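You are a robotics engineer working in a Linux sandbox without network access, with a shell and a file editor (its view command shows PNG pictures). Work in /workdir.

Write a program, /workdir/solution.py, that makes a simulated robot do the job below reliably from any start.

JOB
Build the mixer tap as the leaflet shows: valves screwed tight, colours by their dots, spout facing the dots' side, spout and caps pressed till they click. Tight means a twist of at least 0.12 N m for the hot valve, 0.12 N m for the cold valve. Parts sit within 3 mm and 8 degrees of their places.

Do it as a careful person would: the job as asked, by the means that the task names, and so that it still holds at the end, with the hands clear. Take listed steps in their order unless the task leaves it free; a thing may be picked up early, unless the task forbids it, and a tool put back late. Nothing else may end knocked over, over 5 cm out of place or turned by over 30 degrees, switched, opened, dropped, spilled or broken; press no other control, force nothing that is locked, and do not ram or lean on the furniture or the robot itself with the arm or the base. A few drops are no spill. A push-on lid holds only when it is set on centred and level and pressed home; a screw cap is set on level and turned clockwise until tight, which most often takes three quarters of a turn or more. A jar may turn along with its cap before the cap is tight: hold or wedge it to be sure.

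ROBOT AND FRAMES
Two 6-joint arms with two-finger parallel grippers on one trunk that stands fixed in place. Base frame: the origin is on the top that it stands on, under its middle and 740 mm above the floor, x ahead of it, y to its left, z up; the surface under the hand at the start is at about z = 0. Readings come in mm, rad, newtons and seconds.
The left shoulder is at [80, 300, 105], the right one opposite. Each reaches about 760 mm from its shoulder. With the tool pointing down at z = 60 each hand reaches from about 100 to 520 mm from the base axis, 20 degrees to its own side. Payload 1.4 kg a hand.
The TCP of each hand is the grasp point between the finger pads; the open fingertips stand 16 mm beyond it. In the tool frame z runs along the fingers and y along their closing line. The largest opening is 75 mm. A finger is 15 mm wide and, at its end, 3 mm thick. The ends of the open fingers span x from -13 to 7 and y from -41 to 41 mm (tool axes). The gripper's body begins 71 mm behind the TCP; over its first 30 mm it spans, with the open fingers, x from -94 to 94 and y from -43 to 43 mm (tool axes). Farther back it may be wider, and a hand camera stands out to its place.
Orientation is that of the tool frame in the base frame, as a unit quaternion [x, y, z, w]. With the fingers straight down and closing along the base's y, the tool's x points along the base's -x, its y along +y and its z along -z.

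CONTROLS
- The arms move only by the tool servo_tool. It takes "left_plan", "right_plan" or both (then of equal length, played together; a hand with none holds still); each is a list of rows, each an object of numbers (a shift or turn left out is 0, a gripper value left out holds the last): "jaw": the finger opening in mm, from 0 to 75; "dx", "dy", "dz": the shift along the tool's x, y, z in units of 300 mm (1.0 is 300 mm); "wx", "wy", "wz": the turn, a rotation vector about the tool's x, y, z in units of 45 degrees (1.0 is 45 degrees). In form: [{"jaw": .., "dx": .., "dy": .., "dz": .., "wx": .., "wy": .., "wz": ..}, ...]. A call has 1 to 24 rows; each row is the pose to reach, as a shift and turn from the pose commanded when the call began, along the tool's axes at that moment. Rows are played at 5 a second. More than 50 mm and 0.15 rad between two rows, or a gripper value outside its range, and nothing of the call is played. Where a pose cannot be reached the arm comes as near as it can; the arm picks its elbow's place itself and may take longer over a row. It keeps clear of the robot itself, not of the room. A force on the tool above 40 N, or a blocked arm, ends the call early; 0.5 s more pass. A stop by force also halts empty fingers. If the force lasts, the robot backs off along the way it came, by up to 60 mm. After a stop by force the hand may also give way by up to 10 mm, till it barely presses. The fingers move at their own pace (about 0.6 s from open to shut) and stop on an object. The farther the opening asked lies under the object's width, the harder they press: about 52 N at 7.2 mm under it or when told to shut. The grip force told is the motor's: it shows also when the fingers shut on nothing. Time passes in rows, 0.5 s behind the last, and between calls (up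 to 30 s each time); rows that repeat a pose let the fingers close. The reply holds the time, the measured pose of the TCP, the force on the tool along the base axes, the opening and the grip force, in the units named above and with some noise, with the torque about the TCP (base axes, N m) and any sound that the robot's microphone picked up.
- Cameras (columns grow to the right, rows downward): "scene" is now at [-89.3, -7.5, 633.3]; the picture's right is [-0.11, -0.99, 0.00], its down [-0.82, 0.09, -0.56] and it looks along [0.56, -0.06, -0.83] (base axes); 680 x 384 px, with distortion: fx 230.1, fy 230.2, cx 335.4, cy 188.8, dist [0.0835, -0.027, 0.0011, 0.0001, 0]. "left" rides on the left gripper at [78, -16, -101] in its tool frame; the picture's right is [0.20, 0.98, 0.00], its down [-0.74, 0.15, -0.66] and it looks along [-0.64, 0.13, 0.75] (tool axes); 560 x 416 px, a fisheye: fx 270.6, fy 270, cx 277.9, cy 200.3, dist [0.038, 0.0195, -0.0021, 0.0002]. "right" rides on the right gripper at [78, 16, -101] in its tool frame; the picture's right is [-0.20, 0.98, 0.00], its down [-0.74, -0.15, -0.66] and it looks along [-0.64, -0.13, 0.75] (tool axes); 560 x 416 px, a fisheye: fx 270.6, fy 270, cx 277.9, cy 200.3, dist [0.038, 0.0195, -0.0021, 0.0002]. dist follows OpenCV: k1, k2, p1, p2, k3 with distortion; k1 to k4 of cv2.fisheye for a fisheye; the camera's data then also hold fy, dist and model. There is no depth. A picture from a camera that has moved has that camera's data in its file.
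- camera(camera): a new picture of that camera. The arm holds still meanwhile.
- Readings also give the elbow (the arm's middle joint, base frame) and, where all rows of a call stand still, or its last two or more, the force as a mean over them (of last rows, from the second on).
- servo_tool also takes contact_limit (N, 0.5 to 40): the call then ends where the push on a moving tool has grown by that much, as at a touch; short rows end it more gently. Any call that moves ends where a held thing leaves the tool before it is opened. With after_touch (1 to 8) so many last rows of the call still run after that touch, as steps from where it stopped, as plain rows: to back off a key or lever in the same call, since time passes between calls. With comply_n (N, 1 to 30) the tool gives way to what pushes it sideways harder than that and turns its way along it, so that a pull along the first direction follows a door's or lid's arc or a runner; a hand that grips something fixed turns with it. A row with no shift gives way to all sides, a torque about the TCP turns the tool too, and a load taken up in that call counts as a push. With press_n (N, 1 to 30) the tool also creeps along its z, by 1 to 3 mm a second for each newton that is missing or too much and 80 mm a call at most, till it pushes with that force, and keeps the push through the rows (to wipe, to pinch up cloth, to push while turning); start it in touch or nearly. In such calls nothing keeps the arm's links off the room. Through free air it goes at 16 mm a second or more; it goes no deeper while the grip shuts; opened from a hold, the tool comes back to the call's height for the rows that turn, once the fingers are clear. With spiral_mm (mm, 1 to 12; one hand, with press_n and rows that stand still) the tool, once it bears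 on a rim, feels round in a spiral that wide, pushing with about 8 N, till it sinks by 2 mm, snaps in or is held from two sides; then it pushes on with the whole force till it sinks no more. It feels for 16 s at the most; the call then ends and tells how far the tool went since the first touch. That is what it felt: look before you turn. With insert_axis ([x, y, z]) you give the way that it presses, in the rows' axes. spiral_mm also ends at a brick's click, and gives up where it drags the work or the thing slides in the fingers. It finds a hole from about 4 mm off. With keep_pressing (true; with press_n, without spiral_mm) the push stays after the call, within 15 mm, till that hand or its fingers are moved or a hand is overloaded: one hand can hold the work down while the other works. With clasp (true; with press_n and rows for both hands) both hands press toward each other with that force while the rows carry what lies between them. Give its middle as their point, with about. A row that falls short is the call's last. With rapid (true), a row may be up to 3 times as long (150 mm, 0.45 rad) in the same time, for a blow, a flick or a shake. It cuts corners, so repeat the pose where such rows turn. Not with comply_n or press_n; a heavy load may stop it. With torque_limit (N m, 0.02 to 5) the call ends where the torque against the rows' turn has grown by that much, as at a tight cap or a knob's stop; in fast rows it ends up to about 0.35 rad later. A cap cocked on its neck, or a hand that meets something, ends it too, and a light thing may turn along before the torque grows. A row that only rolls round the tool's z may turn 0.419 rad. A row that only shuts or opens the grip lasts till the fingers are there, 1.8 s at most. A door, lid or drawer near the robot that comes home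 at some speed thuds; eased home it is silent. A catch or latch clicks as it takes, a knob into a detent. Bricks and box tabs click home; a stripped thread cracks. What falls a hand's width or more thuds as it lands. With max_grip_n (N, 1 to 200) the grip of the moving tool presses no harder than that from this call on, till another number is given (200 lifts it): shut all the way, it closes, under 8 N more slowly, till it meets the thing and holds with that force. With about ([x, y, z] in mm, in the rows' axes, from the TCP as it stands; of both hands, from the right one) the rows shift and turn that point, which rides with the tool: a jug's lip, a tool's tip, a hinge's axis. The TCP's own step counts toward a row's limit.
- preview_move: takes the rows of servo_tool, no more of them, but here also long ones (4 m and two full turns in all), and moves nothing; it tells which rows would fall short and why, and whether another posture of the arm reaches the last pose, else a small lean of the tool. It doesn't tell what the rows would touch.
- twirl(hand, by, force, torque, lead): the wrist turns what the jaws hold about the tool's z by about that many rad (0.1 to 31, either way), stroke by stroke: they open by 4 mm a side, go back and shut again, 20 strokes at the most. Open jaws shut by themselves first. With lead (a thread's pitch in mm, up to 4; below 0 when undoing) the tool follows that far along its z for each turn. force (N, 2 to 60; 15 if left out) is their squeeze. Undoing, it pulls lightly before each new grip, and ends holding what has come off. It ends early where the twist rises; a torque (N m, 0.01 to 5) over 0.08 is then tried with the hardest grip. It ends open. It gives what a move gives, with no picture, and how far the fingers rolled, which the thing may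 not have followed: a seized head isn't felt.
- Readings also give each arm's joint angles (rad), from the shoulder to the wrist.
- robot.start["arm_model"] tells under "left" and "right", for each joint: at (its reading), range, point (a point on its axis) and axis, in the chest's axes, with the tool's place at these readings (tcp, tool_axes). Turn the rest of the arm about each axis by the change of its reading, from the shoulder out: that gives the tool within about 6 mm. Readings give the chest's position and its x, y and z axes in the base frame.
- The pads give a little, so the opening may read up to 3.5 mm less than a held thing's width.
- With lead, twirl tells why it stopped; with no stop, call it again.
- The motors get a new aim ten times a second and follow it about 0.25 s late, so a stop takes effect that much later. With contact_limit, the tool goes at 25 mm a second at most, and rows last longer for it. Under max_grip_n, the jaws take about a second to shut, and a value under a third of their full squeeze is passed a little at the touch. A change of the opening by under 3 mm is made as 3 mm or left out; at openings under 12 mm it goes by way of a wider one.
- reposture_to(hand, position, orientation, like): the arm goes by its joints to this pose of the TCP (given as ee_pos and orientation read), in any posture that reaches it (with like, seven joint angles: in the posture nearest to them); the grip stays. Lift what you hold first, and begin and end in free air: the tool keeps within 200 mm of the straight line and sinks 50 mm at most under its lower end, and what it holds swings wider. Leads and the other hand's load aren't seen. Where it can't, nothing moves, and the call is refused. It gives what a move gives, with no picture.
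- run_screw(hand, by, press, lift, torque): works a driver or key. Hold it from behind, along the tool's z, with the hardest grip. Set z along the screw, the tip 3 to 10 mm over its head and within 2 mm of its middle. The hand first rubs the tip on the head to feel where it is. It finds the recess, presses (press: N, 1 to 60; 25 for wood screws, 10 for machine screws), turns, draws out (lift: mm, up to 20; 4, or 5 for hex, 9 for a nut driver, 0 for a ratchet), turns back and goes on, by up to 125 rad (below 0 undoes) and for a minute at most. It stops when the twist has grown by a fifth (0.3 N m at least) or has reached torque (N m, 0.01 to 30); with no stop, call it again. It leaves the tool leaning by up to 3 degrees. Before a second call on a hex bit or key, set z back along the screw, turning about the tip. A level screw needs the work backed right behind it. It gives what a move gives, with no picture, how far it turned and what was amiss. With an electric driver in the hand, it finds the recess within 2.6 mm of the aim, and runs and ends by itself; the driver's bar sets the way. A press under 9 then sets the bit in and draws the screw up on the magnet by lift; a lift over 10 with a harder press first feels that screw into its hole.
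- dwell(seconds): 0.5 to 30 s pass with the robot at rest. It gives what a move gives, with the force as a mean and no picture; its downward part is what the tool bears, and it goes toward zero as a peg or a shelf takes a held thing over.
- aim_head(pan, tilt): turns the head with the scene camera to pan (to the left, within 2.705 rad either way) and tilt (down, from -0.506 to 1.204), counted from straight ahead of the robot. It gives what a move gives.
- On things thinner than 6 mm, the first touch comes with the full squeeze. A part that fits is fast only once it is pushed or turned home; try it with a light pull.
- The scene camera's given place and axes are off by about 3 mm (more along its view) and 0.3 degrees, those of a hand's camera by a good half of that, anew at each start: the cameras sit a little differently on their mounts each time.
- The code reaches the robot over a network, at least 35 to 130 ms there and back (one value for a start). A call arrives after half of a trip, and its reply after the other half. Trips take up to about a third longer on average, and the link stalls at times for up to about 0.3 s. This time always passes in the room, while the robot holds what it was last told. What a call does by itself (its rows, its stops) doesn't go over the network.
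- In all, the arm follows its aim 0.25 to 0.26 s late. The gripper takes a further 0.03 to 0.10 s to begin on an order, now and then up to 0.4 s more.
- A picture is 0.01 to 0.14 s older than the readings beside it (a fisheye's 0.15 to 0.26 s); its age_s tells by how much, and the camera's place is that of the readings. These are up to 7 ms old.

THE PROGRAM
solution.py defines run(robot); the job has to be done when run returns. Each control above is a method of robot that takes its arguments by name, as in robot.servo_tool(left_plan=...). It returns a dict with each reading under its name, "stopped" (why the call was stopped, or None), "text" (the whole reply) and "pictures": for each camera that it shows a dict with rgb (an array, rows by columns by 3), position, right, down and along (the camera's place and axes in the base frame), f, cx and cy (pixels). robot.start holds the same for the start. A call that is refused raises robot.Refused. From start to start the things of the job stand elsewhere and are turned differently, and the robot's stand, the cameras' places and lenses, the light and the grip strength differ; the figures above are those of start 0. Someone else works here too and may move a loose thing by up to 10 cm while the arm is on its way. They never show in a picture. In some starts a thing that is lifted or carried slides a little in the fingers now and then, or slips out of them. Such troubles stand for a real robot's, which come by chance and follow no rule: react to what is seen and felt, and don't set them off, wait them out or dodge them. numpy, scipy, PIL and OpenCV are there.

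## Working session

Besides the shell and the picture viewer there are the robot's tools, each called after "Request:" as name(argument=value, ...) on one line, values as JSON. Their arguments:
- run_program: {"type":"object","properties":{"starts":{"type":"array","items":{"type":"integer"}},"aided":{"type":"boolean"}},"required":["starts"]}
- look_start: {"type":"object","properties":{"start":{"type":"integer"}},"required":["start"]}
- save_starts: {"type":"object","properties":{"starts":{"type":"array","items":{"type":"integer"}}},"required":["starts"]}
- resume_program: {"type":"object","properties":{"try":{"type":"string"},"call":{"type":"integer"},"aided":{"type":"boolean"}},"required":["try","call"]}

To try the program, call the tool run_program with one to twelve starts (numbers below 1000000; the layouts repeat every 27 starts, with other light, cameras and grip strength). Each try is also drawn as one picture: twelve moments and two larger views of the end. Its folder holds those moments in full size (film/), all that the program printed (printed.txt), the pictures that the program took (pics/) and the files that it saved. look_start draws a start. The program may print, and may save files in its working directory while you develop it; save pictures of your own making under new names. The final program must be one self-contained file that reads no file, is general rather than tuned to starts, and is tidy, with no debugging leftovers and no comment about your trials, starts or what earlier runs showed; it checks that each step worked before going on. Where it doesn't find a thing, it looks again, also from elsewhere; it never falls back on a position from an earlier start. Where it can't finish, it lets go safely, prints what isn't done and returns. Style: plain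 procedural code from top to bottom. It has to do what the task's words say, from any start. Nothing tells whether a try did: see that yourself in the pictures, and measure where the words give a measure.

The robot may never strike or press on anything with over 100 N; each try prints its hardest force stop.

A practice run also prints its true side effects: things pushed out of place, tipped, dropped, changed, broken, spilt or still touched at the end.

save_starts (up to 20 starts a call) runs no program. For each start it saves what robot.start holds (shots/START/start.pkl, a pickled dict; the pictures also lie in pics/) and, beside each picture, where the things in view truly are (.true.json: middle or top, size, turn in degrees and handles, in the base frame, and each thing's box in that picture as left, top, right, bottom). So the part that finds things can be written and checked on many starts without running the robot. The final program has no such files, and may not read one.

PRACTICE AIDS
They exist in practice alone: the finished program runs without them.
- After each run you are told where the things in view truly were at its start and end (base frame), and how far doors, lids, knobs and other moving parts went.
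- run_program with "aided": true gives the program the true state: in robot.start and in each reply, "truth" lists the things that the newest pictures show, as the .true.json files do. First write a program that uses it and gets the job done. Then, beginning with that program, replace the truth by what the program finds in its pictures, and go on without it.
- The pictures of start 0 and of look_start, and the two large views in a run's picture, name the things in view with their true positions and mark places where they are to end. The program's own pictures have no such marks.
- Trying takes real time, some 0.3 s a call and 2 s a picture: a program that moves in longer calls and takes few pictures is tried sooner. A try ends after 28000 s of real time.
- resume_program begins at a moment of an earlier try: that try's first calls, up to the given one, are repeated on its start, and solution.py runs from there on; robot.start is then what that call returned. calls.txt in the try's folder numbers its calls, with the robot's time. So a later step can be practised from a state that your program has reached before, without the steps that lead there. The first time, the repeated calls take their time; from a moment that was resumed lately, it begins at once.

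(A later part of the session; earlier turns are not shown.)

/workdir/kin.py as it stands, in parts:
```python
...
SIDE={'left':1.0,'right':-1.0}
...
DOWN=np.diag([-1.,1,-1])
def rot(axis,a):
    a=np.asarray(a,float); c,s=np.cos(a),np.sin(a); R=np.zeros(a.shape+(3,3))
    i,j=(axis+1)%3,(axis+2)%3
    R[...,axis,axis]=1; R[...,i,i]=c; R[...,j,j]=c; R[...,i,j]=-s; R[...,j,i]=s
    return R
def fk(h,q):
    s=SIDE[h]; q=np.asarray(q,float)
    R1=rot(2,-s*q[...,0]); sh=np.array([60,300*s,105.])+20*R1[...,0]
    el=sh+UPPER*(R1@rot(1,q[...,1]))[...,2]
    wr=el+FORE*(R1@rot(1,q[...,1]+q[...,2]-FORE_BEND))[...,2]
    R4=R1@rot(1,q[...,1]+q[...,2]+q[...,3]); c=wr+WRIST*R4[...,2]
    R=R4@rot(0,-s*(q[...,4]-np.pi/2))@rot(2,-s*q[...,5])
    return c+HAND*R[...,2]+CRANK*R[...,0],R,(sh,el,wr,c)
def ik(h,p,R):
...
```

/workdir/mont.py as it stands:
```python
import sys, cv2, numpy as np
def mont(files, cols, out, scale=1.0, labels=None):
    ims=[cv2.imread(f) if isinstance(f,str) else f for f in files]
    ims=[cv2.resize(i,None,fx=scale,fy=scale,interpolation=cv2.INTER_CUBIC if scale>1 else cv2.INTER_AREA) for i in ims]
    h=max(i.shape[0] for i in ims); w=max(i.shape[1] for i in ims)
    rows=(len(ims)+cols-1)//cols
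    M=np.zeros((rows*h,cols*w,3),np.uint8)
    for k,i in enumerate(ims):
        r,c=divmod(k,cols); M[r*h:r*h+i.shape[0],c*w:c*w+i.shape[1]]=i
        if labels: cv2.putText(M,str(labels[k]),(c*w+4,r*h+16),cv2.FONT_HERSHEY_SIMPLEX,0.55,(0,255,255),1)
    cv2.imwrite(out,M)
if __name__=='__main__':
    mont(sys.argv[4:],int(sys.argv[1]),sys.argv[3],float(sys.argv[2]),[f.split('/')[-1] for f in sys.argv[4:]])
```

```bash
cd /workdir; python3 - <<'E'
import pickle, numpy as np, sys
sys.path.insert(0,'/workdir')
from kin import *
np.set_printoptions(precision=3,suppress=True,linewidth=170)
L=pickle.load(open('/workdir/runs/004_start0/log.pkl','rb'))
print([list(r) for n,k,r in L if n=='camera'][0])
R_=[r for n,k,r in L if n=='servo_tool'][::2]+[pickle.load(open(f'/workdir/shots/{i}/start.pkl','rb')) for i in (12,21,15)]
for i,r in enumerate(R_):
  for h in ['left'] if i<len(R_)-3 else ['right']:
    q=np.delete(r[h+'_joint angles'],2); p,R,_=fk(h,q)
    Rm=Rot.from_quat(r[h+'_orientation']).as_matrix(); pm=np.array(r[h+'_ee_pos'])
    print(h,q,p-pm,np.degrees(Rot.from_matrix(R@Rm.T).as_rotvec()),np.abs(ik(h,pm,Rm)[0]-q).max().round(4))
for n,k,r in L:
    if n=='servo_tool':
        for l in r['text'].split('\n'):
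            if 'reach' in l or 'sound' in l: print(r['t'],l)
E
```

```text
['stopped', 'text', 'taken', 'truth', 'pictures']
left [0.005 0.452 1.154 1.532 1.567 0.007] [ 0.72   0.065 -0.319] [ 0.011 -0.09  -0.   ] 0.0019
left [ 0.333  0.241  1.408  1.108  1.358 -0.483] [ 0.339 -0.011  0.051] [ 0.011 -0.047  0.014] 0.0009
left [ 0.059  0.468  1.175  1.04   1.152 -0.688] [0.162 0.445 0.192] [0.02  0.01  0.082] 0.0018
left [ 0.52   0.527  1.395  1.215  1.569 -0.26 ] [-0.194  0.122 -0.073] [-0.027 -0.009 -0.024] 0.0022
left [ 0.539  0.827  1.035  1.545  1.63  -0.227] [0.158 0.082 0.443] [-0.047  0.022  0.042] 0.0024
left [ 0.522  0.841  0.993  1.557  1.611 -0.175] [ 0.368 -0.055 -0.38 ] [ 0.01  -0.006  0.007] 0.002
left [ 0.208  0.648  1.361  1.365  1.555 -0.538] [ 0.314 -0.118 -0.135] [-0.015 -0.111  0.001] 0.0021
left [ 1.239 -0.578  2.295  1.428  1.55  -0.351] [-0.167 -0.231 -0.146] [-0.052  0.054  0.037] 0.0012
left [ 1.377 -0.08   1.859  1.361  1.555 -0.211] [ 0.088 -0.403  0.033] [-0.029 -0.023 -0.014] 0.0012
right [-1.012  0.024  1.775  1.337  1.576 -1.007] [ 0.56   0.134 -0.182] [ 0.028 -0.033  0.057] 0.0016
right [-0.63   0.009  1.794  1.333  1.576 -0.632] [ 0.067 -0.162  0.149] [ 0.029  0.031 -0.116] 0.002
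right [-0.271  0.059  1.744  1.339  1.569 -0.267] [-0.119 -0.353 -0.346] [-0.009  0.11  -0.115] 0.0016
0.8 left hand out of reach, approached as far as the arm can: row 1 (row 1: joint 4 at its end (1 is at the shoulder); short by 7.0 mm and 0.0 rad)
12.2 left hand out of reach, approached as far as the arm can: row 3 (row 3: joint 4 at its end (1 is at the shoulder); short by 3.0 mm and 0.052 rad)
13.1 left hand out of reach, approached as far as the arm can: row 1 (row 1: joint 4 at its end (1 is at the shoulder); short by 4.0 mm and 0.07 rad)
14.3 left hand out of reach, approached as far as the arm can: row 2 (row 2: joint 4 at its end (1 is at the shoulder); short by 38.0 mm and 0.052 rad)
15.2 left hand out of reach, approached as far as the arm can: row 1 (row 1: joint 4 at its end (1 is at the shoulder); short by 36.0 mm and 0.122 rad)
22.1 left hand out of reach, approached as far as the arm can: row 3 (row 3: the arm would meet the robot's body; short by 31.0 mm and 0.035 rad)
23.2 left hand out of reach, approached as far as the arm can: row 2 (row 2: joint 4 at its end (1 is at the shoulder); short by 26.0 mm and 0.0 rad)
```

```bash
cd /workdir; cat > cam.py <<'E'
import numpy as np, cv2
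def cam_axes(c): return np.array([c['right'],c['down'],c['along']],float).T
def project(c,P):
    P=np.asarray(P,float); x,y,z=P[...,0],P[...,1],P[...,2]; k=c['dist']
    if c['model']=='fisheye':
        r=np.hypot(x,y)+1e-9; t=np.arctan2(r,z); t2=np.minimum(t,1.5)**2
        s=t*(1+t2*(k[0]+t2*(k[1]+t2*(k[2]+t2*k[3]))))/r; u,v=x*s,y*s
    else:
        z=np.maximum(z,1e-3); x,y=x/z,y/z; r2=np.minimum(x*x+y*y,4); s=1+r2*(k[0]+r2*(k[1]+r2*k[4]))
        u=x*s+2*k[2]*x*y+k[3]*(r2+2*x*x); v=y*s+k[2]*(r2+2*y*y)+2*k[3]*x*y
    return np.stack([c['cx']+c['f']*u,c['cy']+c['fy']*v],-1)
def rays(c,uv):
    uv=np.asarray(uv,float); u=(uv[...,0]-c['cx'])/c['f']; v=(uv[...,1]-c['cy'])/c['fy']; k=c['dist']
    if c['model']=='fisheye':
        d=np.hypot(u,v)+1e-9; t=d.copy()
        for _ in range(12):
            t2=t*t; t=0.5*t+0.5*d/(1+t2*(k[0]+t2*(k[1]+t2*(k[2]+t2*k[3]))))
        return np.stack([u/d*np.sin(t),v/d*np.sin(t),np.cos(t)],-1)
    x,y=u.copy(),v.copy()
    for _ in range(12):
        r2=x*x+y*y; s=1+r2*(k[0]+r2*(k[1]+r2*k[4]))
        x,y=(u-2*k[2]*x*y-k[3]*(r2+2*x*x))/s,(v-k[2]*(r2+2*y*y)-2*k[3]*x*y)/s
    d=np.stack([x,y,np.ones_like(x)],-1); return d/np.linalg.norm(d,axis=-1,keepdims=True)
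def onplane(c,uv,z,pos=None,R=None):
    pos=np.array(c['position']) if pos is None else pos; R=cam_axes(c) if R is None else R
    d=rays(c,uv)@R.T; return pos+d*((z-pos[2])/d[...,2])[...,None]
def rectify(c,x0,y0,yaw,w,h,z,res,pos=None,R=None):
    pos=np.array(c['position']) if pos is None else pos; R=cam_axes(c) if R is None else R
    a,b=np.meshgrid(np.arange(-w/2,w/2,res),-np.arange(-h/2,h/2,res)); cs,sn=np.cos(yaw),np.sin(yaw)
    P=np.stack([x0+cs*a-sn*b,y0+sn*a+cs*b,np.full_like(a,z)],-1)
    m=project(c,(P-pos)@R).astype(np.float32)
    return cv2.remap(c['rgb'],m[...,0],m[...,1],cv2.INTER_CUBIC)
E
cat > dev.py <<'E'
import time, pickle
np.set_printoptions(precision=2, suppress=True, linewidth=160)
def ori(yaw,pitch=0): return rot(2,np.radians(yaw))@rot(1,-np.radians(pitch))@DOWN
class S: pass
def init(robot):
    S.r=robot; S.last=robot.start; S.log=[]; S.shots=[]
def pose(h,r=None):
    r=r or S.last
    return np.array(r[h+'_ee_pos'],float),Rot.from_quat(r[h+'_orientation']).as_matrix()
def call(name,**k):
    r=getattr(S.r,name)(**k)
    if 'left_ee_pos' in r: S.last=r
    S.log.append((name,k,r))
    for l in r['text'].split('\n'):
        if not l.startswith(('t:','left_','right_','chest','head','taken','stops so','left joints','right joints','truth')): print('   >>',l[:300])
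    return r
def snap(h,tag=''):
    r=call('camera',camera=h); c=dict(r['pictures'][h]); c.update(hand=h,tag=tag,truth=r.get('truth'),read={k:v for k,v in S.last.items() if k not in('truth','pictures','text')})
    S.shots.append(c); return c
def row(d,w,jaw=None):
    o=dict(dx=d[0]/300,dy=d[1]/300,dz=d[2]/300,wx=w[0]/(np.pi/4),wy=w[1]/(np.pi/4),wz=w[2]/(np.pi/4))
    if jaw is not None: o['jaw']=jaw
    return {k:float(v) for k,v in o.items()}
def play(h,poses,jaw=None,hold=0,**k):
    poses=list(poses)+[poses[-1]]*hold
    while poses:
        p0,R0=pose(h)
        rows=[row(R0.T@(p-p0),Rot.from_matrix(R0.T@R).as_rotvec(),jaw) for p,R in poses[:24]]; poses=poses[24:]
        r=call('servo_tool',**{h+'_plan':rows},**k)
        if r['stopped']: break
    return r
def line(h,p,R=None,jaw=None,step=35,hold=0,**k):
    p0,R0=pose(h); p=np.array(p,float); R=R0 if R is None else R; w=Rot.from_matrix(R0.T@R).as_rotvec()
    n=max(1,int(np.ceil(max(np.linalg.norm(p-p0)/step,np.linalg.norm(w)/0.12))))
    return play(h,[(p0+(p-p0)*i/n,R0@Rot.from_rotvec(w*i/n).as_matrix()) for i in range(1,n+1)],jaw,hold,**k)
def jmove(h,p,R,jaw=None,hold=2,**k):
    q1,room=ik(h,np.array(p,float),R)
    if room<0.01: print('unreachable',p,q1); return None
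    q0=ik(h,*pose(h))[0]
    for n in range(1,200):
        P,Rs,_=fk(h,q0+np.linspace(0,1,n+1)[:,None]*(q1-q0))
        if np.linalg.norm(np.diff(P,axis=0),axis=1).max()<40 and Rot.from_matrix(Rs[:-1].transpose(0,2,1)@Rs[1:]).magnitude().max()<0.13: break
    return play(h,list(zip(P[1:],Rs[1:])),jaw,hold,**k)
def save(n='log.pkl'): pickle.dump((S.log,S.shots),open(n,'wb'))
def show(h,tag=''):
    r=S.last; print(tag,'t',r['t'],'p',r[h+'_ee_pos'],'F',r[h+'_ft_force'],'M',r[h+'_moment'],'w',r[h+'_grip_width'],r[h+'_finger_force'])
E
python3 - <<'E'
import pickle,sys
sys.path.insert(0,'/workdir')
from cam import *
c=pickle.load(open('/workdir/shots/0/start.pkl','rb'))['pictures']['scene']
print(onplane(c,[[247,181],[278,207]],12.), onplane(c,[[252,166],[270,177],[287,189]],55.), onplane(c,[[240,130],[249,139]],25.))
E
cat kin.py cam.py dev.py > solution.py; cat >> solution.py <<'E'
def view(h,tgt,yaw,pitch,dist,side=0,tag=''):
    R=ori(yaw,pitch); s=SIDE[h]
    campos=np.array([78,-16*s,-101.]); d=np.array([0,side,22.])-campos; d/=np.linalg.norm(d)
    p=np.array(tgt,float)-R@(campos+d*dist)
    if jmove(h,p,R) is not None:
        show(h,tag); snap(h,tag)
def run(robot):
    init(robot); h='left'
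    B=[350,120,45]
    for y,pt,d in [(-45,0,240),(-45,-12,250),(-45,15,280),(0,0,240),(10,-10,240),(-90,0,240),(-110,-10,240),(-45,0,190),(-20,10,195),(-70,10,195)]:
        view(h,B,y,pt,d,tag='board')
    jmove(h,[420,280,140],ori(0))
    for y,pt,d in [(0,0,200),(0,-15,185),(60,-10,185),(-60,-10,185),(0,20,200)]:
        view(h,[535,285,10],y,pt,d,tag='valves')
    for y,pt,d in [(0,0,160),(0,-30,160),(0,30,170)]:
        view(h,[496,410,10],y,pt,d,tag='cap')
    jmove(h,[420,350,110],ori(0))
    for y,pt,d in [(0,0,175),(0,-30,175),(0,25,185)]:
        view(h,[363,332,13],y,pt,d,tag='cover')
    jmove(h,[300,250,140],ori(0)); jmove(h,[200,130,140],ori(-50))
    for y,pt,d in [(-40,0,165),(-40,-30,165),(-40,20,175)]:
        view(h,[153,114,10],y,pt,d,tag='handle')
    jmove(h,[200,130,140],ori(-50)); jmove(h,[300,350,140],ori(0))
    h='right'
    jmove(h,[300,-300,140],ori(20))
    for p,y,pt in [([270,-200,150],60,10),([260,-170,120],70,25),([260,-170,200],70,25),([200,-150,150],40,20)]:
        jmove(h,p,ori(y,pt)); show(h); snap(h,'spout')
    snap('scene')
    save()
E
```

```text
[[388.95276935 234.52405177  12.        ]
 [278.8530388  130.87200193  12.        ]] [[414.60478745 208.26565328  55.        ]
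 [364.14389867 149.40347444  55.        ]
 [313.15439601  96.63427789  55.        ]] [[622.85646093 278.90740947  25.        ]
 [571.57036581 241.46099433  25.        ]]
```

Request:
run_program(starts=[0])

```text
start 0: the program ran to its end; ended at 56 s after 47 calls; force stops 0; side effects: none; picture: runs/005_start0/film.png
truly, at the start (base frame, mm): valve cover middle [269.0, 278.0, 13.0], turned -43.0 degrees; cross handle middle [773.0, 263.0, 9.0], turned 146.0 degrees; valve cover middle [363.0, 332.0, 13.0], turned 164.0 degrees; cross handle middle [153.0, 114.0, 9.0], turned 32.0 degrees; hot valve middle [514.0, 249.0, 11.0], turned -153.0 degrees; index cap middle [148.0, -147.0, 6.0], turned 49.0 degrees; cold valve middle [562.0, 321.0, 11.0], turned -90.0 degrees; index cap middle [496.0, 410.0, 6.0], turned -43.0 degrees; spout middle [295.0, -69.0, 88.0], turned -135.0 degrees; tap leaflet middle [565.0, 35.0, 133.0], turned -139.0 degrees
truly, at the end (base frame, mm): valve cover middle [269.0, 278.0, 13.0], turned -43.0 degrees; cross handle middle [773.0, 263.0, 9.0], turned 146.0 degrees; valve cover middle [363.0, 332.0, 13.0], turned 164.0 degrees; cross handle middle [153.0, 114.0, 9.0], turned 32.0 degrees; hot valve middle [514.0, 249.0, 11.0], turned -153.0 degrees; index cap middle [148.0, -147.0, 6.0], turned 49.0 degrees; cold valve middle [562.0, 321.0, 11.0], turned -90.0 degrees; index cap middle [496.0, 410.0, 6.0], turned -43.0 degrees; spout middle [296.0, -69.0, 88.0], turned -136.0 degrees; tap leaflet middle [565.0, 35.0, 133.0], turned -139.0 degrees
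0.0, -0.01, 0.02] w 75.0 0.1
board t 15.1 p [329.9, 134.5, 103.9] F [0.1, 0.5, 1.2] M [0.03, 0.03, 0.0] w 75.0 0.2
board t 17.0 p [313.6, 127.3, 102.0] F [1.8, -1.4, 0.5] M [0.01, 0.01, 0.0] w 75.0 0.2
board t 19.5 p [332.8, 152.7, 102.1] F [-0.3, 0.3, -0.6] M [-0.01, -0.01, -0.02] w 75.0 0.2
unreachable [420, 280, 140] [0.05 0.55 1.07 1.53 1.57 0.05]
unreachable [506.53 279.16  76.89] [0.04 1.15 0.24 1.75 1.57 0.04]
unreachable [529.27 280.8   67.75] [0.03 1.25 0.24 1.91 1.56 0.03]
unreachable [533.27 273.6   67.03] [-0.07  1.2   0.24  1.8   1.43  0.97]
unreachable [525.99 292.2   67.03] [ 0.14  1.2   0.24  1.81  1.71 -0.9 ]
valves t 22.6 p [433.6, 242.9, 67.7] F [-13.1, -9.3, 13.3] M [-0.5, 0.23, -0.37] w 75.0 0.5
cap t 24.8 p [534.5, 447.0, 77.9] F [5.3, 2.9, 1.6] M [-0.04, 0.01, 0.01] w 75.0 0.1
unreachable [506.44 408.53  42.44] [-0.19  1.37  0.24  2.05  1.66 -0.16]
cap t 26.7 p [464.6, 407.7, 39.6] F [1.9, 0.3, 0.7] M [0.0, 0.0, 0.04] w 75.0 0.1
cover t 30.4 p [347.3, 328.1, 58.3] F [3.1, 1.0, 0.6] M [-0.01, 0.02, -0.01] w 75.0 0.0
unreachable [372.82 328.89  60.33] [-0.07  0.87  1.06  1.74  1.6  -0.06]
cover t 32.3 p [321.6, 328.5, 54.0] F [2.1, -0.2, 0.2] M [-0.01, 0.02, 0.0] w 75.0 0.1
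handle t 38.2 p [144.6, 119.8, 47.9] F [0.2, -2.8, -0.5] M [0.02, 0.01, 0.01] w 75.0 0.0
   >> the left forearm leant on something, up to 37 N
   >> hardest press of base, trunk or arm so far: 34 N
   >> stopped in row 5 (left hand): the arm was blocked (forearm on something outside); the commanded pose is now the measured one
handle t 40.0 p [148.6, 118.6, 67.2] F [-1.1, 1.2, 1.2] M [0.03, 0.07, 0.02] w 75.0 0.2
   >> hardest press of base, trunk or arm so far: 34 N
handle t 42.5 p [130.0, 126.9, 44.2] F [1.5, -0.7, 0.8] M [0.01, 0.05, -0.01] w 75.0 0.1
   >> hardest press of base, trunk or arm so far: 34 N
   >> hardest press of base, trunk or arm so far: 34 N
   >> hardest press of base, trunk or arm so far: 34 N
   >> hardest press of base, trunk or arm so far: 34 N
 t 50.6 p [269.6, -200.0, 149.0] F [0.5, 0.4, 0.2] M [-0.04, 0.02, 0.01] w 75.0 0.2
   >> hardest press of base, trunk or arm so far: 34 N
 t 52.3 p [260.3, -170.2, 121.6] F [1.6, 0.4, 1.3] M [0.0, 0.02, -0.01] w 75.0 0.1
   >> hardest press of base, trunk or arm so far: 34 N
 t 53.8 p [260.3, -169.6, 199.5] F [-1.7, -1.3, -1.5] M [0.02, -0.05, 0.02] w 75.0 0.0
   >> hardest press of base, trunk or arm so far: 34 N
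 t 55.9 p [198.8, -149.5, 150.0] F [-0.5, -0.3, 1.4] M [-0.01, 0.03, 0.02] w 75.0 0.1
```

```bash
cd /workdir; head -12 runs/005_start0/printed.txt; python3 -c "
from mont import mont
import pickle
L,S=pickle.load(open('runs/005_start0/log.pkl','rb'))
print([(i,s['tag']) for i,s in enumerate(S)])
I=[0,1,2,3,5,7,10,11,12]
mont([S[i]['rgb'][::-1,::-1,::-1].copy() for i in I],3,'v/a.png',1.0,I)
I=list(range(13,22))
mont([S[i]['rgb'][::-1,::-1,::-1].copy() for i in I],3,'v/b.png',1.0,I)
"
```

```text
board t 2.4 p [306.9, 147.7, 146.3] F [1.7, -1.2, 0.8] M [0.04, 0.03, -0.01] w 75.0 0.0
unreachable [319.92 134.1  162.94] [ 0.61  0.53  1.06  1.76  1.61 -0.17]
board t 4.1 p [266.9, 183.8, 155.6] F [1.4, -1.1, 1.7] M [0.04, -0.01, 0.01] w 75.0 0.0
board t 6.6 p [299.8, 107.8, 146.0] F [-1.9, 1.4, -0.2] M [-0.05, 0.0, 0.02] w 75.0 0.1
unreachable [320.69 104.47 152.58] [0.5  0.47 1.17 1.63 1.46 0.67]
board t 10.3 p [339.9, 170.0, 144.7] F [1.8, -1.3, 1.1] M [-0.01, 0.03, 0.01] w 75.0 0.1
board t 12.2 p [351.7, 153.1, 153.0] F [-1.6, 1.5, -2.2] M [0.0, -0.01, 0.02] w 75.0 0.1
board t 15.1 p [329.9, 134.5, 103.9] F [0.1, 0.5, 1.2] M [0.03, 0.03, 0.0] w 75.0 0.2
board t 17.0 p [313.6, 127.3, 102.0] F [1.8, -1.4, 0.5] M [0.01, 0.01, 0.0] w 75.0 0.2
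board t 19.5 p [332.8, 152.7, 102.1] F [-0.3, 0.3, -0.6] M [-0.01, -0.01, -0.02] w 75.0 0.2
unreachable [420, 280, 140] [0.05 0.55 1.07 1.53 1.57 0.05]
unreachable [506.53 279.16  76.89] [0.04 1.15 0.24 1.75 1.57 0.04]
[(0, 'board'), (1, 'board'), (2, 'board'), (3, 'board'), (4, 'board'), (5, 'board'), (6, 'board'), (7, 'board'), (8, 'valves'), (9, 'cap'), (10, 'cap'), (11, 'cover'), (12, 'cover'), (13, 'handle'), (14, 'handle'), (15, 'handle'), (16, 'spout'), (17, 'spout'), (18, 'spout'), (19, 'spout'), (20, '')]Traceback (most recent call last):
  File "<string>", line 9, in <module>
    mont([S[i]['rgb'][::-1,::-1,::-1].copy() for i in I],3,'v/b.png',1.0,I)
          ~^^^
IndexError: list index out of range
```

View /workdir/v/a.png

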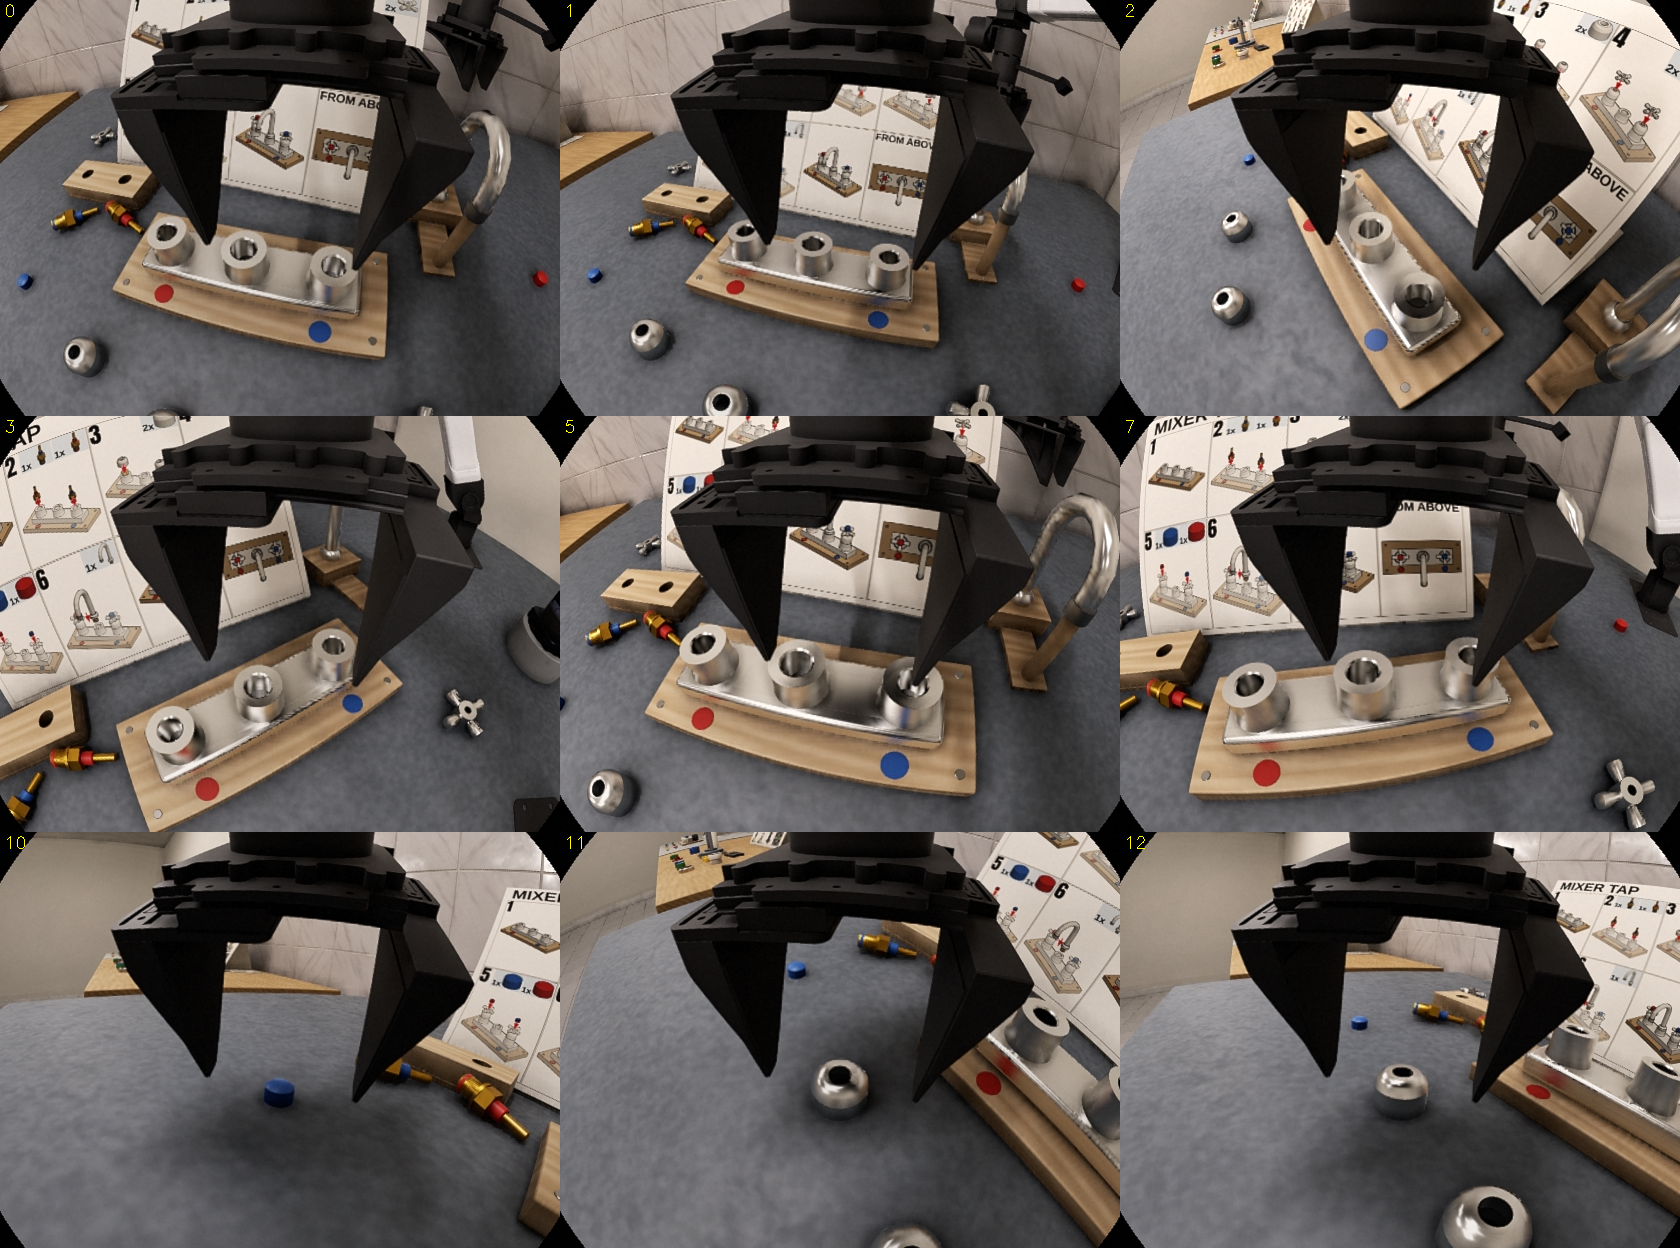

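View /workdir/v/b.png

```text
The path /workdir/v/b.png does not exist. Please provide a valid path.
```

```bash
cd /workdir; cat > t1.py <<'E'
from mont import mont
import pickle, numpy as np, cv2
from cam import *
L,S=pickle.load(open('runs/005_start0/log.pkl','rb'))
ims=[]
for i in [0,1,2,3,4,5,6,7,20]:
    im=rectify(S[i],364,150,np.radians(-133),280,180,12,0.5)[:,:,::-1].copy()
    for x in range(-120,121,20): cv2.line(im,(280+2*x,0),(280+2*x,8),(0,255,0),1)
    for x in (-75,0,75):
        for y in (-40,0,40): cv2.drawMarker(im,(280+2*x,180+2*y),(0,255,0),cv2.MARKER_CROSS,7)
    ims.append(im)
mont(ims,3,'v/a.png',1.0,range(9))
I=list(range(13,20))+[8,9]
mont([S[i]['rgb'][::-1,::-1,::-1].copy() for i in I],3,'v/b.png',1.0,I)
E
python3 t1.py
```

```text
(no output)
```

View /workdir/v/a.png

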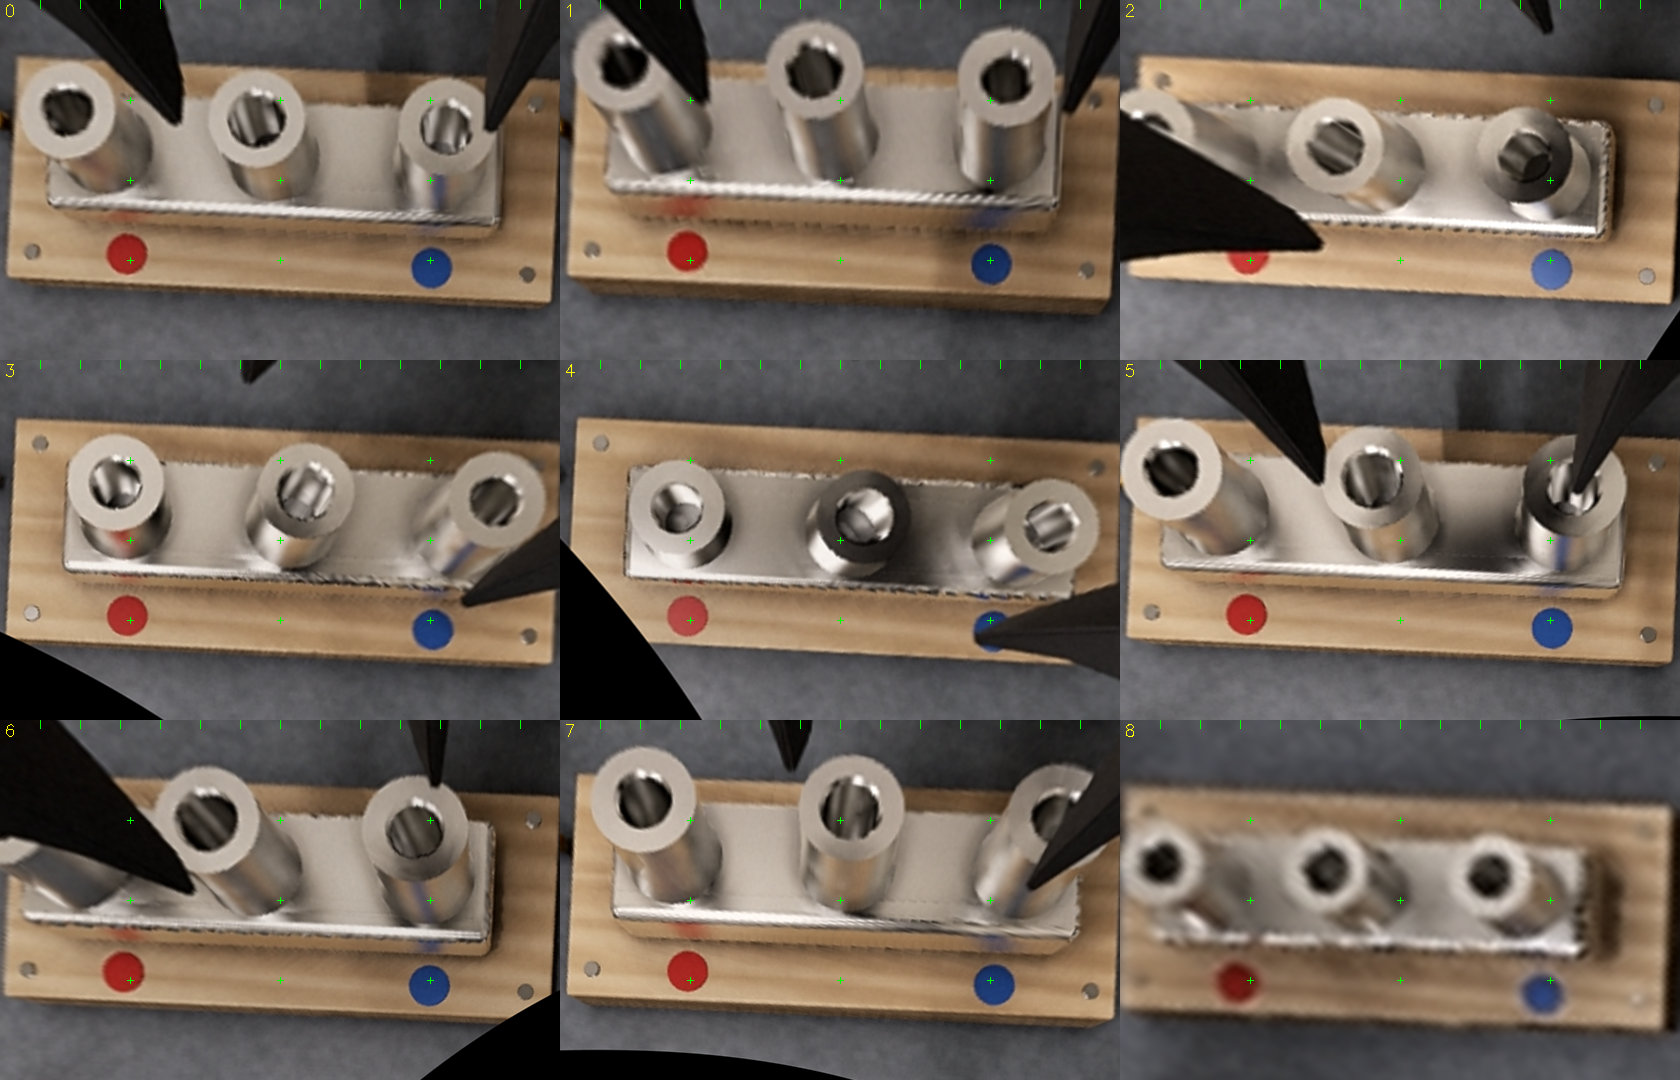

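View /workdir/v/b.png

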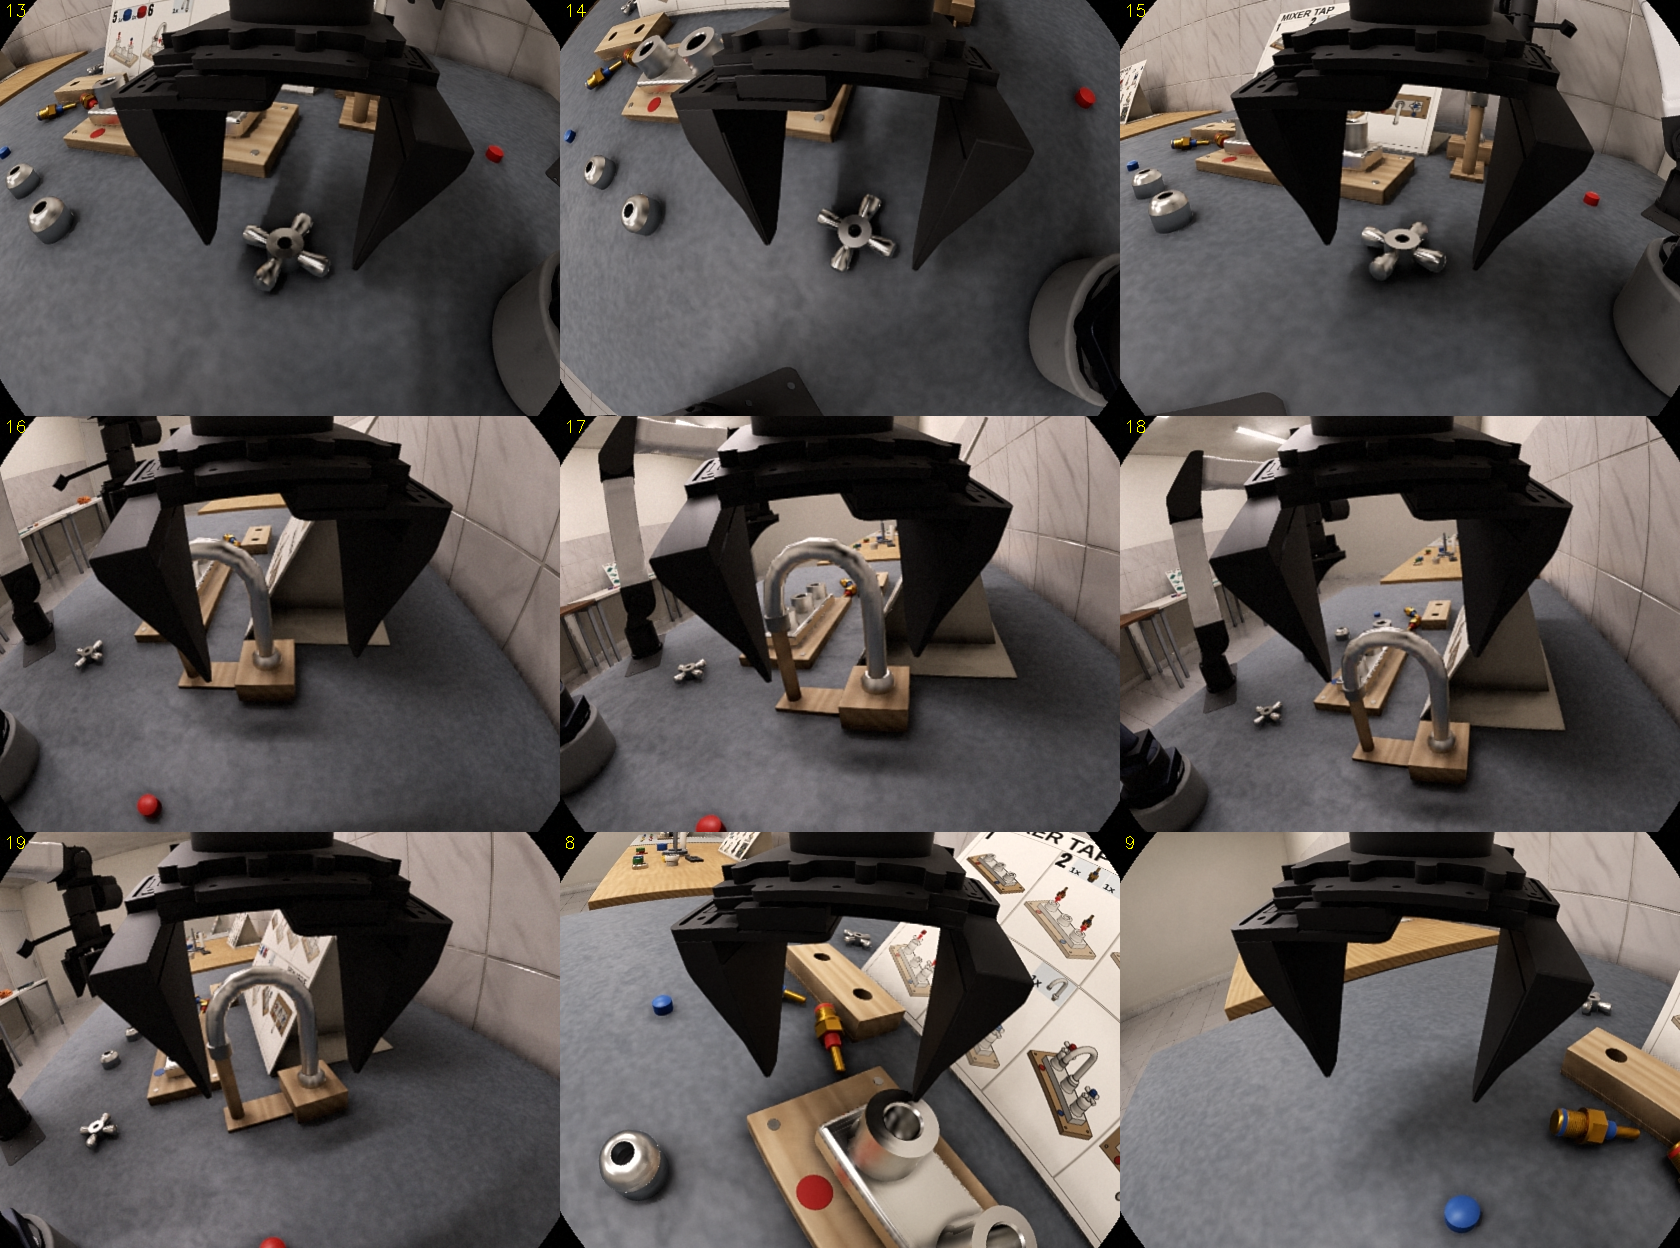

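```bash
cd /workdir; cat > t2.py <<'E'
import pickle, json, numpy as np, cv2
from cam import *
np.set_printoptions(precision=1,suppress=True,linewidth=170)
for i in range(30):
    s=pickle.load(open(f'shots/{i}/start.pkl','rb')); out=[]
    for h in ['scene','left','right']:
        c=s['pictures'][h]; hsv=cv2.cvtColor(c['rgb'],cv2.COLOR_RGB2HSV).astype(int)
        for t in json.load(open(f'shots/{i}/pics/000_{h}.true.json'))['things']:
            if t['name']!='index cap' or 'box' not in t: continue
            uv=project(c,(np.array(t['centre'])-c['position'])@cam_axes(c))
            m=((hsv[...,1]>130)&(hsv[...,2]>40)&((abs(hsv[...,0]-108)<12)|(hsv[...,0]<5)|(hsv[...,0]>172))).astype(np.uint8)
            n,l,st,ce=cv2.connectedComponentsWithStats(m)
            ce=ce[1:][st[1:,4]>12]
            if len(ce)==0: continue
            d=ce-uv; k=np.argmin(np.hypot(*d.T))
            if np.hypot(*d[k])<40: out.append(f'{h} {d[k]}')
    c=s['pictures']
    print(i,'f',c['scene']['f'],c['left']['f'],c['right']['f'],c['scene']['position'],c['left']['rgb'].shape[:2],out)
E
python3 t2.py
```

```text
0 f 230.1 270.6 270.6 [-89.3  -7.5 633.3] (416, 560) ['scene [-1.1  1. ]']
1 f 288.3 270.6 270.6 [-98.3   6.9 624.2] (416, 560) ['scene [-0.6 -1. ]']
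2 f 260.7 270.6 270.6 [-90.9  21.2 634.7] (416, 560) ['scene [-2.   1.2]', 'left [0.4 4.9]']
3 f 236.1 270.6 270.6 [-92.7   9.  629.8] (416, 560) ['scene [ 0.3 -2.8]', 'left [-8.1  6.8]']
4 f 238.3 270.6 270.6 [-91.7  -9.6 631. ] (416, 560) ['scene [-1.3 -0.9]', 'left [ 4.3 -8.9]', 'right [-1.7  4.1]']
5 f 238.2 270.6 270.6 [-98.4 -16.7 625.9] (416, 560) ['scene [-1.  -1.8]', 'left [1.2 8.5]']
6 f 274.8 270.6 270.6 [-82.9  12.5 642.8] (416, 560) ['scene [ 1.  -0.8]', 'left [-3.9  4.7]']
7 f 306.5 270.6 270.6 [-98.5  25.3 628.4] (416, 560) ['scene [-2.2  1.9]', 'scene [-0.7  0.6]']
8 f 232.9 270.6 270.6 [-86.8 -19.9 639.4] (416, 560) ['scene [-1.3  0.9]', 'scene [-1.3  0.5]', 'right [-16.8 -12. ]']
9 f 309.1 270.6 270.6 [-105.8   23.3  621.6] (416, 560) ['scene [-0.1 -1.5]', 'scene [ 0.3 -1.6]', 'left [-3.  -5.2]']
10 f 291.7 270.6 270.6 [-91.7  10.7 631.1] (416, 560) ['scene [-0.9 -0.8]', 'scene [-0.8 -1.7]', 'left [-2.4  2.5]']
11 f 237.8 270.6 270.6 [-94.8  19.6 630. ] (416, 560) ['scene [-1.2 -0.6]', 'left [-7.7 -2.2]']
12 f 300.6 270.6 270.6 [-87.4 -28.5 642.7] (416, 560) ['scene [-5.1 -0.2]', 'scene [-3.3 -0.2]', 'left [ 2.9 20.3]']
13 f 304.8 270.6 270.6 [-90.5  13.9 633.2] (416, 560) ['scene [ 1.8 -4.8]', 'scene [ 1.7 -2.5]', 'left [3.  2.9]']
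14 f 285.9 270.6 270.6 [-97.4  -9.5 625.3] (416, 560) ['scene [-0.9 -1.3]', 'scene [-2.1 -1.9]', 'left [-0.2 -4.7]']
15 f 248.9 270.6 270.6 [-91.6  -7.8 630.9] (416, 560) ['scene [ 0.3 -1. ]', 'scene [-0.5 -0.1]', 'left [-11.    8.3]']
16 f 261.1 270.6 270.6 [-89.5  17.1 635.2] (416, 560) ['scene [-0.9 -1.5]', 'scene [-1.2 -1.4]', 'right [-0.5  1.7]']
17 f 262.5 270.6 270.6 [-84.2   0.5 639.5] (416, 560) ['scene [-1.1 -1.7]']
18 f 283.1 270.6 270.6 [-93.6  -2.4 628.4] (416, 560) ['scene [0.3 2.8]', 'scene [-1.7  2.9]', 'left [-5.   2.4]']
19 f 272.0 270.6 270.6 [-102.6   35.   629. ] (416, 560) ['scene [-0.4  0.9]', 'scene [0.9 0.9]', 'right [6.7 7.4]']
20 f 237.7 270.6 270.6 [-93.7   0.7 628.3] (416, 560) ['scene [ 0.1 -0.6]', 'left [-9.6  1.6]']
21 f 268.4 270.6 270.6 [-93.2   2.2 628.8] (416, 560) ['scene [-2.4 -1.6]', 'left [ 6.2 -4.4]']
22 f 239.8 270.6 270.6 [-95.   18.2 629.4] (416, 560) ['scene [ 0.3 -0.1]']
23 f 236.7 270.6 270.6 [-106.5   32.5  624.7] (416, 560) ['scene [-0.1  0.2]', 'scene [1.2 1. ]']
24 f 243.3 270.6 270.6 [-116.5   49.1  627.5] (416, 560) ['scene [ 0.6 -0.2]']
25 f 234.0 270.6 270.6 [-90.7   3.9 631.5] (416, 560) ['scene [-1.1 -1.4]', 'left [-12.    1.6]']
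26 f 262.7 270.6 270.6 [-92.   22.4 634.1] (416, 560) ['scene [0.7 0.6]', 'left [5.2 9.5]']
27 f 262.4 270.6 270.6 [-92.7  20.8 632.6] (416, 560) ['scene [-2.   1.5]']
28 f 239.8 270.6 270.6 [-98.4   6.6 624.1] (416, 560) ['scene [ 1.6 -1.7]']
29 f 256.6 270.6 270.6 [-97.5  24.9 629.2] (416, 560) ['scene [-1.6  0.6]', 'left [1.8 3.5]']
```

```bash
cd /workdir; cat > t3.py <<'E'
import pickle, numpy as np, cv2
from cam import *
from kin import *
from scipy.optimize import least_squares
from scipy.ndimage import map_coordinates
np.set_printoptions(precision=2,suppress=True,linewidth=170)
L,S=pickle.load(open('runs/005_start0/log.pkl','rb'))
names='hx hy zt dx dy dr sx sy sr px py zs ro ri rim zm'.split()
g=np.array([135,55,15,75,-42,10,123,43,4,75,0,57,19,10,10,57.])
def circ(x,y,z,r,n):
    a=np.arange(n)*2*np.pi/n; return np.c_[x+r*np.cos(a),y+r*np.sin(a),np.full(n,z)],np.c_[-np.sin(a),np.cos(a),0*a]
def seg(a,b,n):
    a,b=np.array(a),np.array(b); t=(np.arange(n)+.5)[:,None]/n; return a+t*(b-a),np.tile((b-a)/np.linalg.norm(b-a),(n,1))
def model(g):
    hx,hy,zt,dx,dy,dr,sx,sy,sr,px,py,zs,ro,ri,rim,zm=g; E=[]
    E+=[seg([-hx,-hy,zt],[hx,-hy,zt],40),seg([-hx,hy,zt],[hx,hy,zt],40),seg([-hx,-hy,zt],[-hx,hy,zt],20),seg([hx,-hy,zt],[hx,hy,zt],20)]
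    for s in(-1,1):
        E+=[circ(s*dx,dy,zt,dr,30),circ(s*sx,sy,zt,sr,12),circ(s*sx,-sy,zt,sr,12),circ(s*px,py,zs,ro,40),circ(s*px,py,zs,ri,30)]
    E+=[circ(0,py,zm,ro,40),circ(0,py,zm,rim,30)]
    return np.vstack([e[0] for e in E]),np.vstack([e[1] for e in E])
V=[S[i] for i in range(8)]
def unpack(x): return x[:16],x[16:19],x[19:].reshape(-1,6)
def proj(x,k,P):
    g,b,d=unpack(x); c=V[k]; W=P@rot(2,b[2]).T+[b[0],b[1],0]
    R=Rot.from_rotvec(d[k,3:]/200).as_matrix()@cam_axes(c); return project(c,(W-c['position']-d[k,:3])@R)
x=np.r_[g,366,147,np.radians(-135.5),np.zeros(48)]
for it,rng in enumerate([10,8,5,4,3,3,2,2]):
    obs=[]
    P,T=model(x[:16])
    for k,c in enumerate(V):
        u=proj(x,k,P); t=proj(x,k,P+T*.1)-u; n=np.c_[-t[:,1],t[:,0]]; n/=np.linalg.norm(n,axis=1)[:,None]
        s=np.arange(-rng,rng+.01,.25); q=u[:,None]+s[None,:,None]*n[:,None]
        im=cv2.GaussianBlur(c['rgb'].astype(np.float32),(0,0),0.7)
        f=lambda q: cv2.remap(im,q[...,0].astype(np.float32),q[...,1].astype(np.float32),cv2.INTER_CUBIC)
        a,b=f(q+.5*n[:,None]),f(q-.5*n[:,None]); G=np.linalg.norm(a-b,axis=-1)
        j=G.argmax(1); ok=(j>0)&(j<len(s)-1)&(G.max(1)>8)&(np.minimum(f(q[:,:1]),f(q[:,-1:])).max((1,2))>40)
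        obs.append((ok,u+s[j][:,None]*n,n))
    def res(x):
        P,_=model(x[:16]); r=[((proj(x,k,P)-o[1])*o[2]).sum(1)[o[0]] for k,o in enumerate(obs)]
        return np.r_[np.concatenate(r),x[19:]*.3]
    sol=least_squares(res,x,loss='cauchy',f_scale=max(.4,rng/5),x_scale=np.r_[np.ones(18),.005,np.ones(48)]); x=sol.x
print(dict(zip(names,x[:16].round(2).tolist())),x[16:18],np.degrees(x[18]),np.median(np.abs(sol.fun)))
d=x[19:].reshape(-1,6); print(np.c_[d[:,:3],np.degrees(d[:,3:]/200)])
E
python3 t3.py
```

```text
{'hx': 134.87, 'hy': 54.77, 'zt': 15.15, 'dx': 75.47, 'dy': -40.62, 'dr': 10.01, 'sx': 122.79, 'sy': 41.73, 'sr': 4.02, 'px': 75.42, 'py': 0.55, 'zs': 61.48, 'ro': 19.11, 'ri': 10.41, 'rim': 11.34, 'zm': 61.5} [363.75 149.24] -135.72662436116929 0.23569839771333537
[[-0.32 -0.57 -0.19  0.15 -0.44  0.04]
 [ 0.02  0.86  0.29  0.07 -0.31 -0.18]
 [ 1.6  -0.62 -0.09  0.36 -0.2   0.25]
 [-0.25 -0.61  0.17 -0.06 -0.4  -0.03]
 [-0.3   0.44 -0.32 -0.22 -0.38  0.12]
 [ 0.13 -0.41 -0.18  0.21 -0.42 -0.05]
 [ 0.07  0.25  0.13  0.21 -0.11 -0.13]
 [-0.05  0.94  0.19  0.04 -0.29 -0.11]]
```

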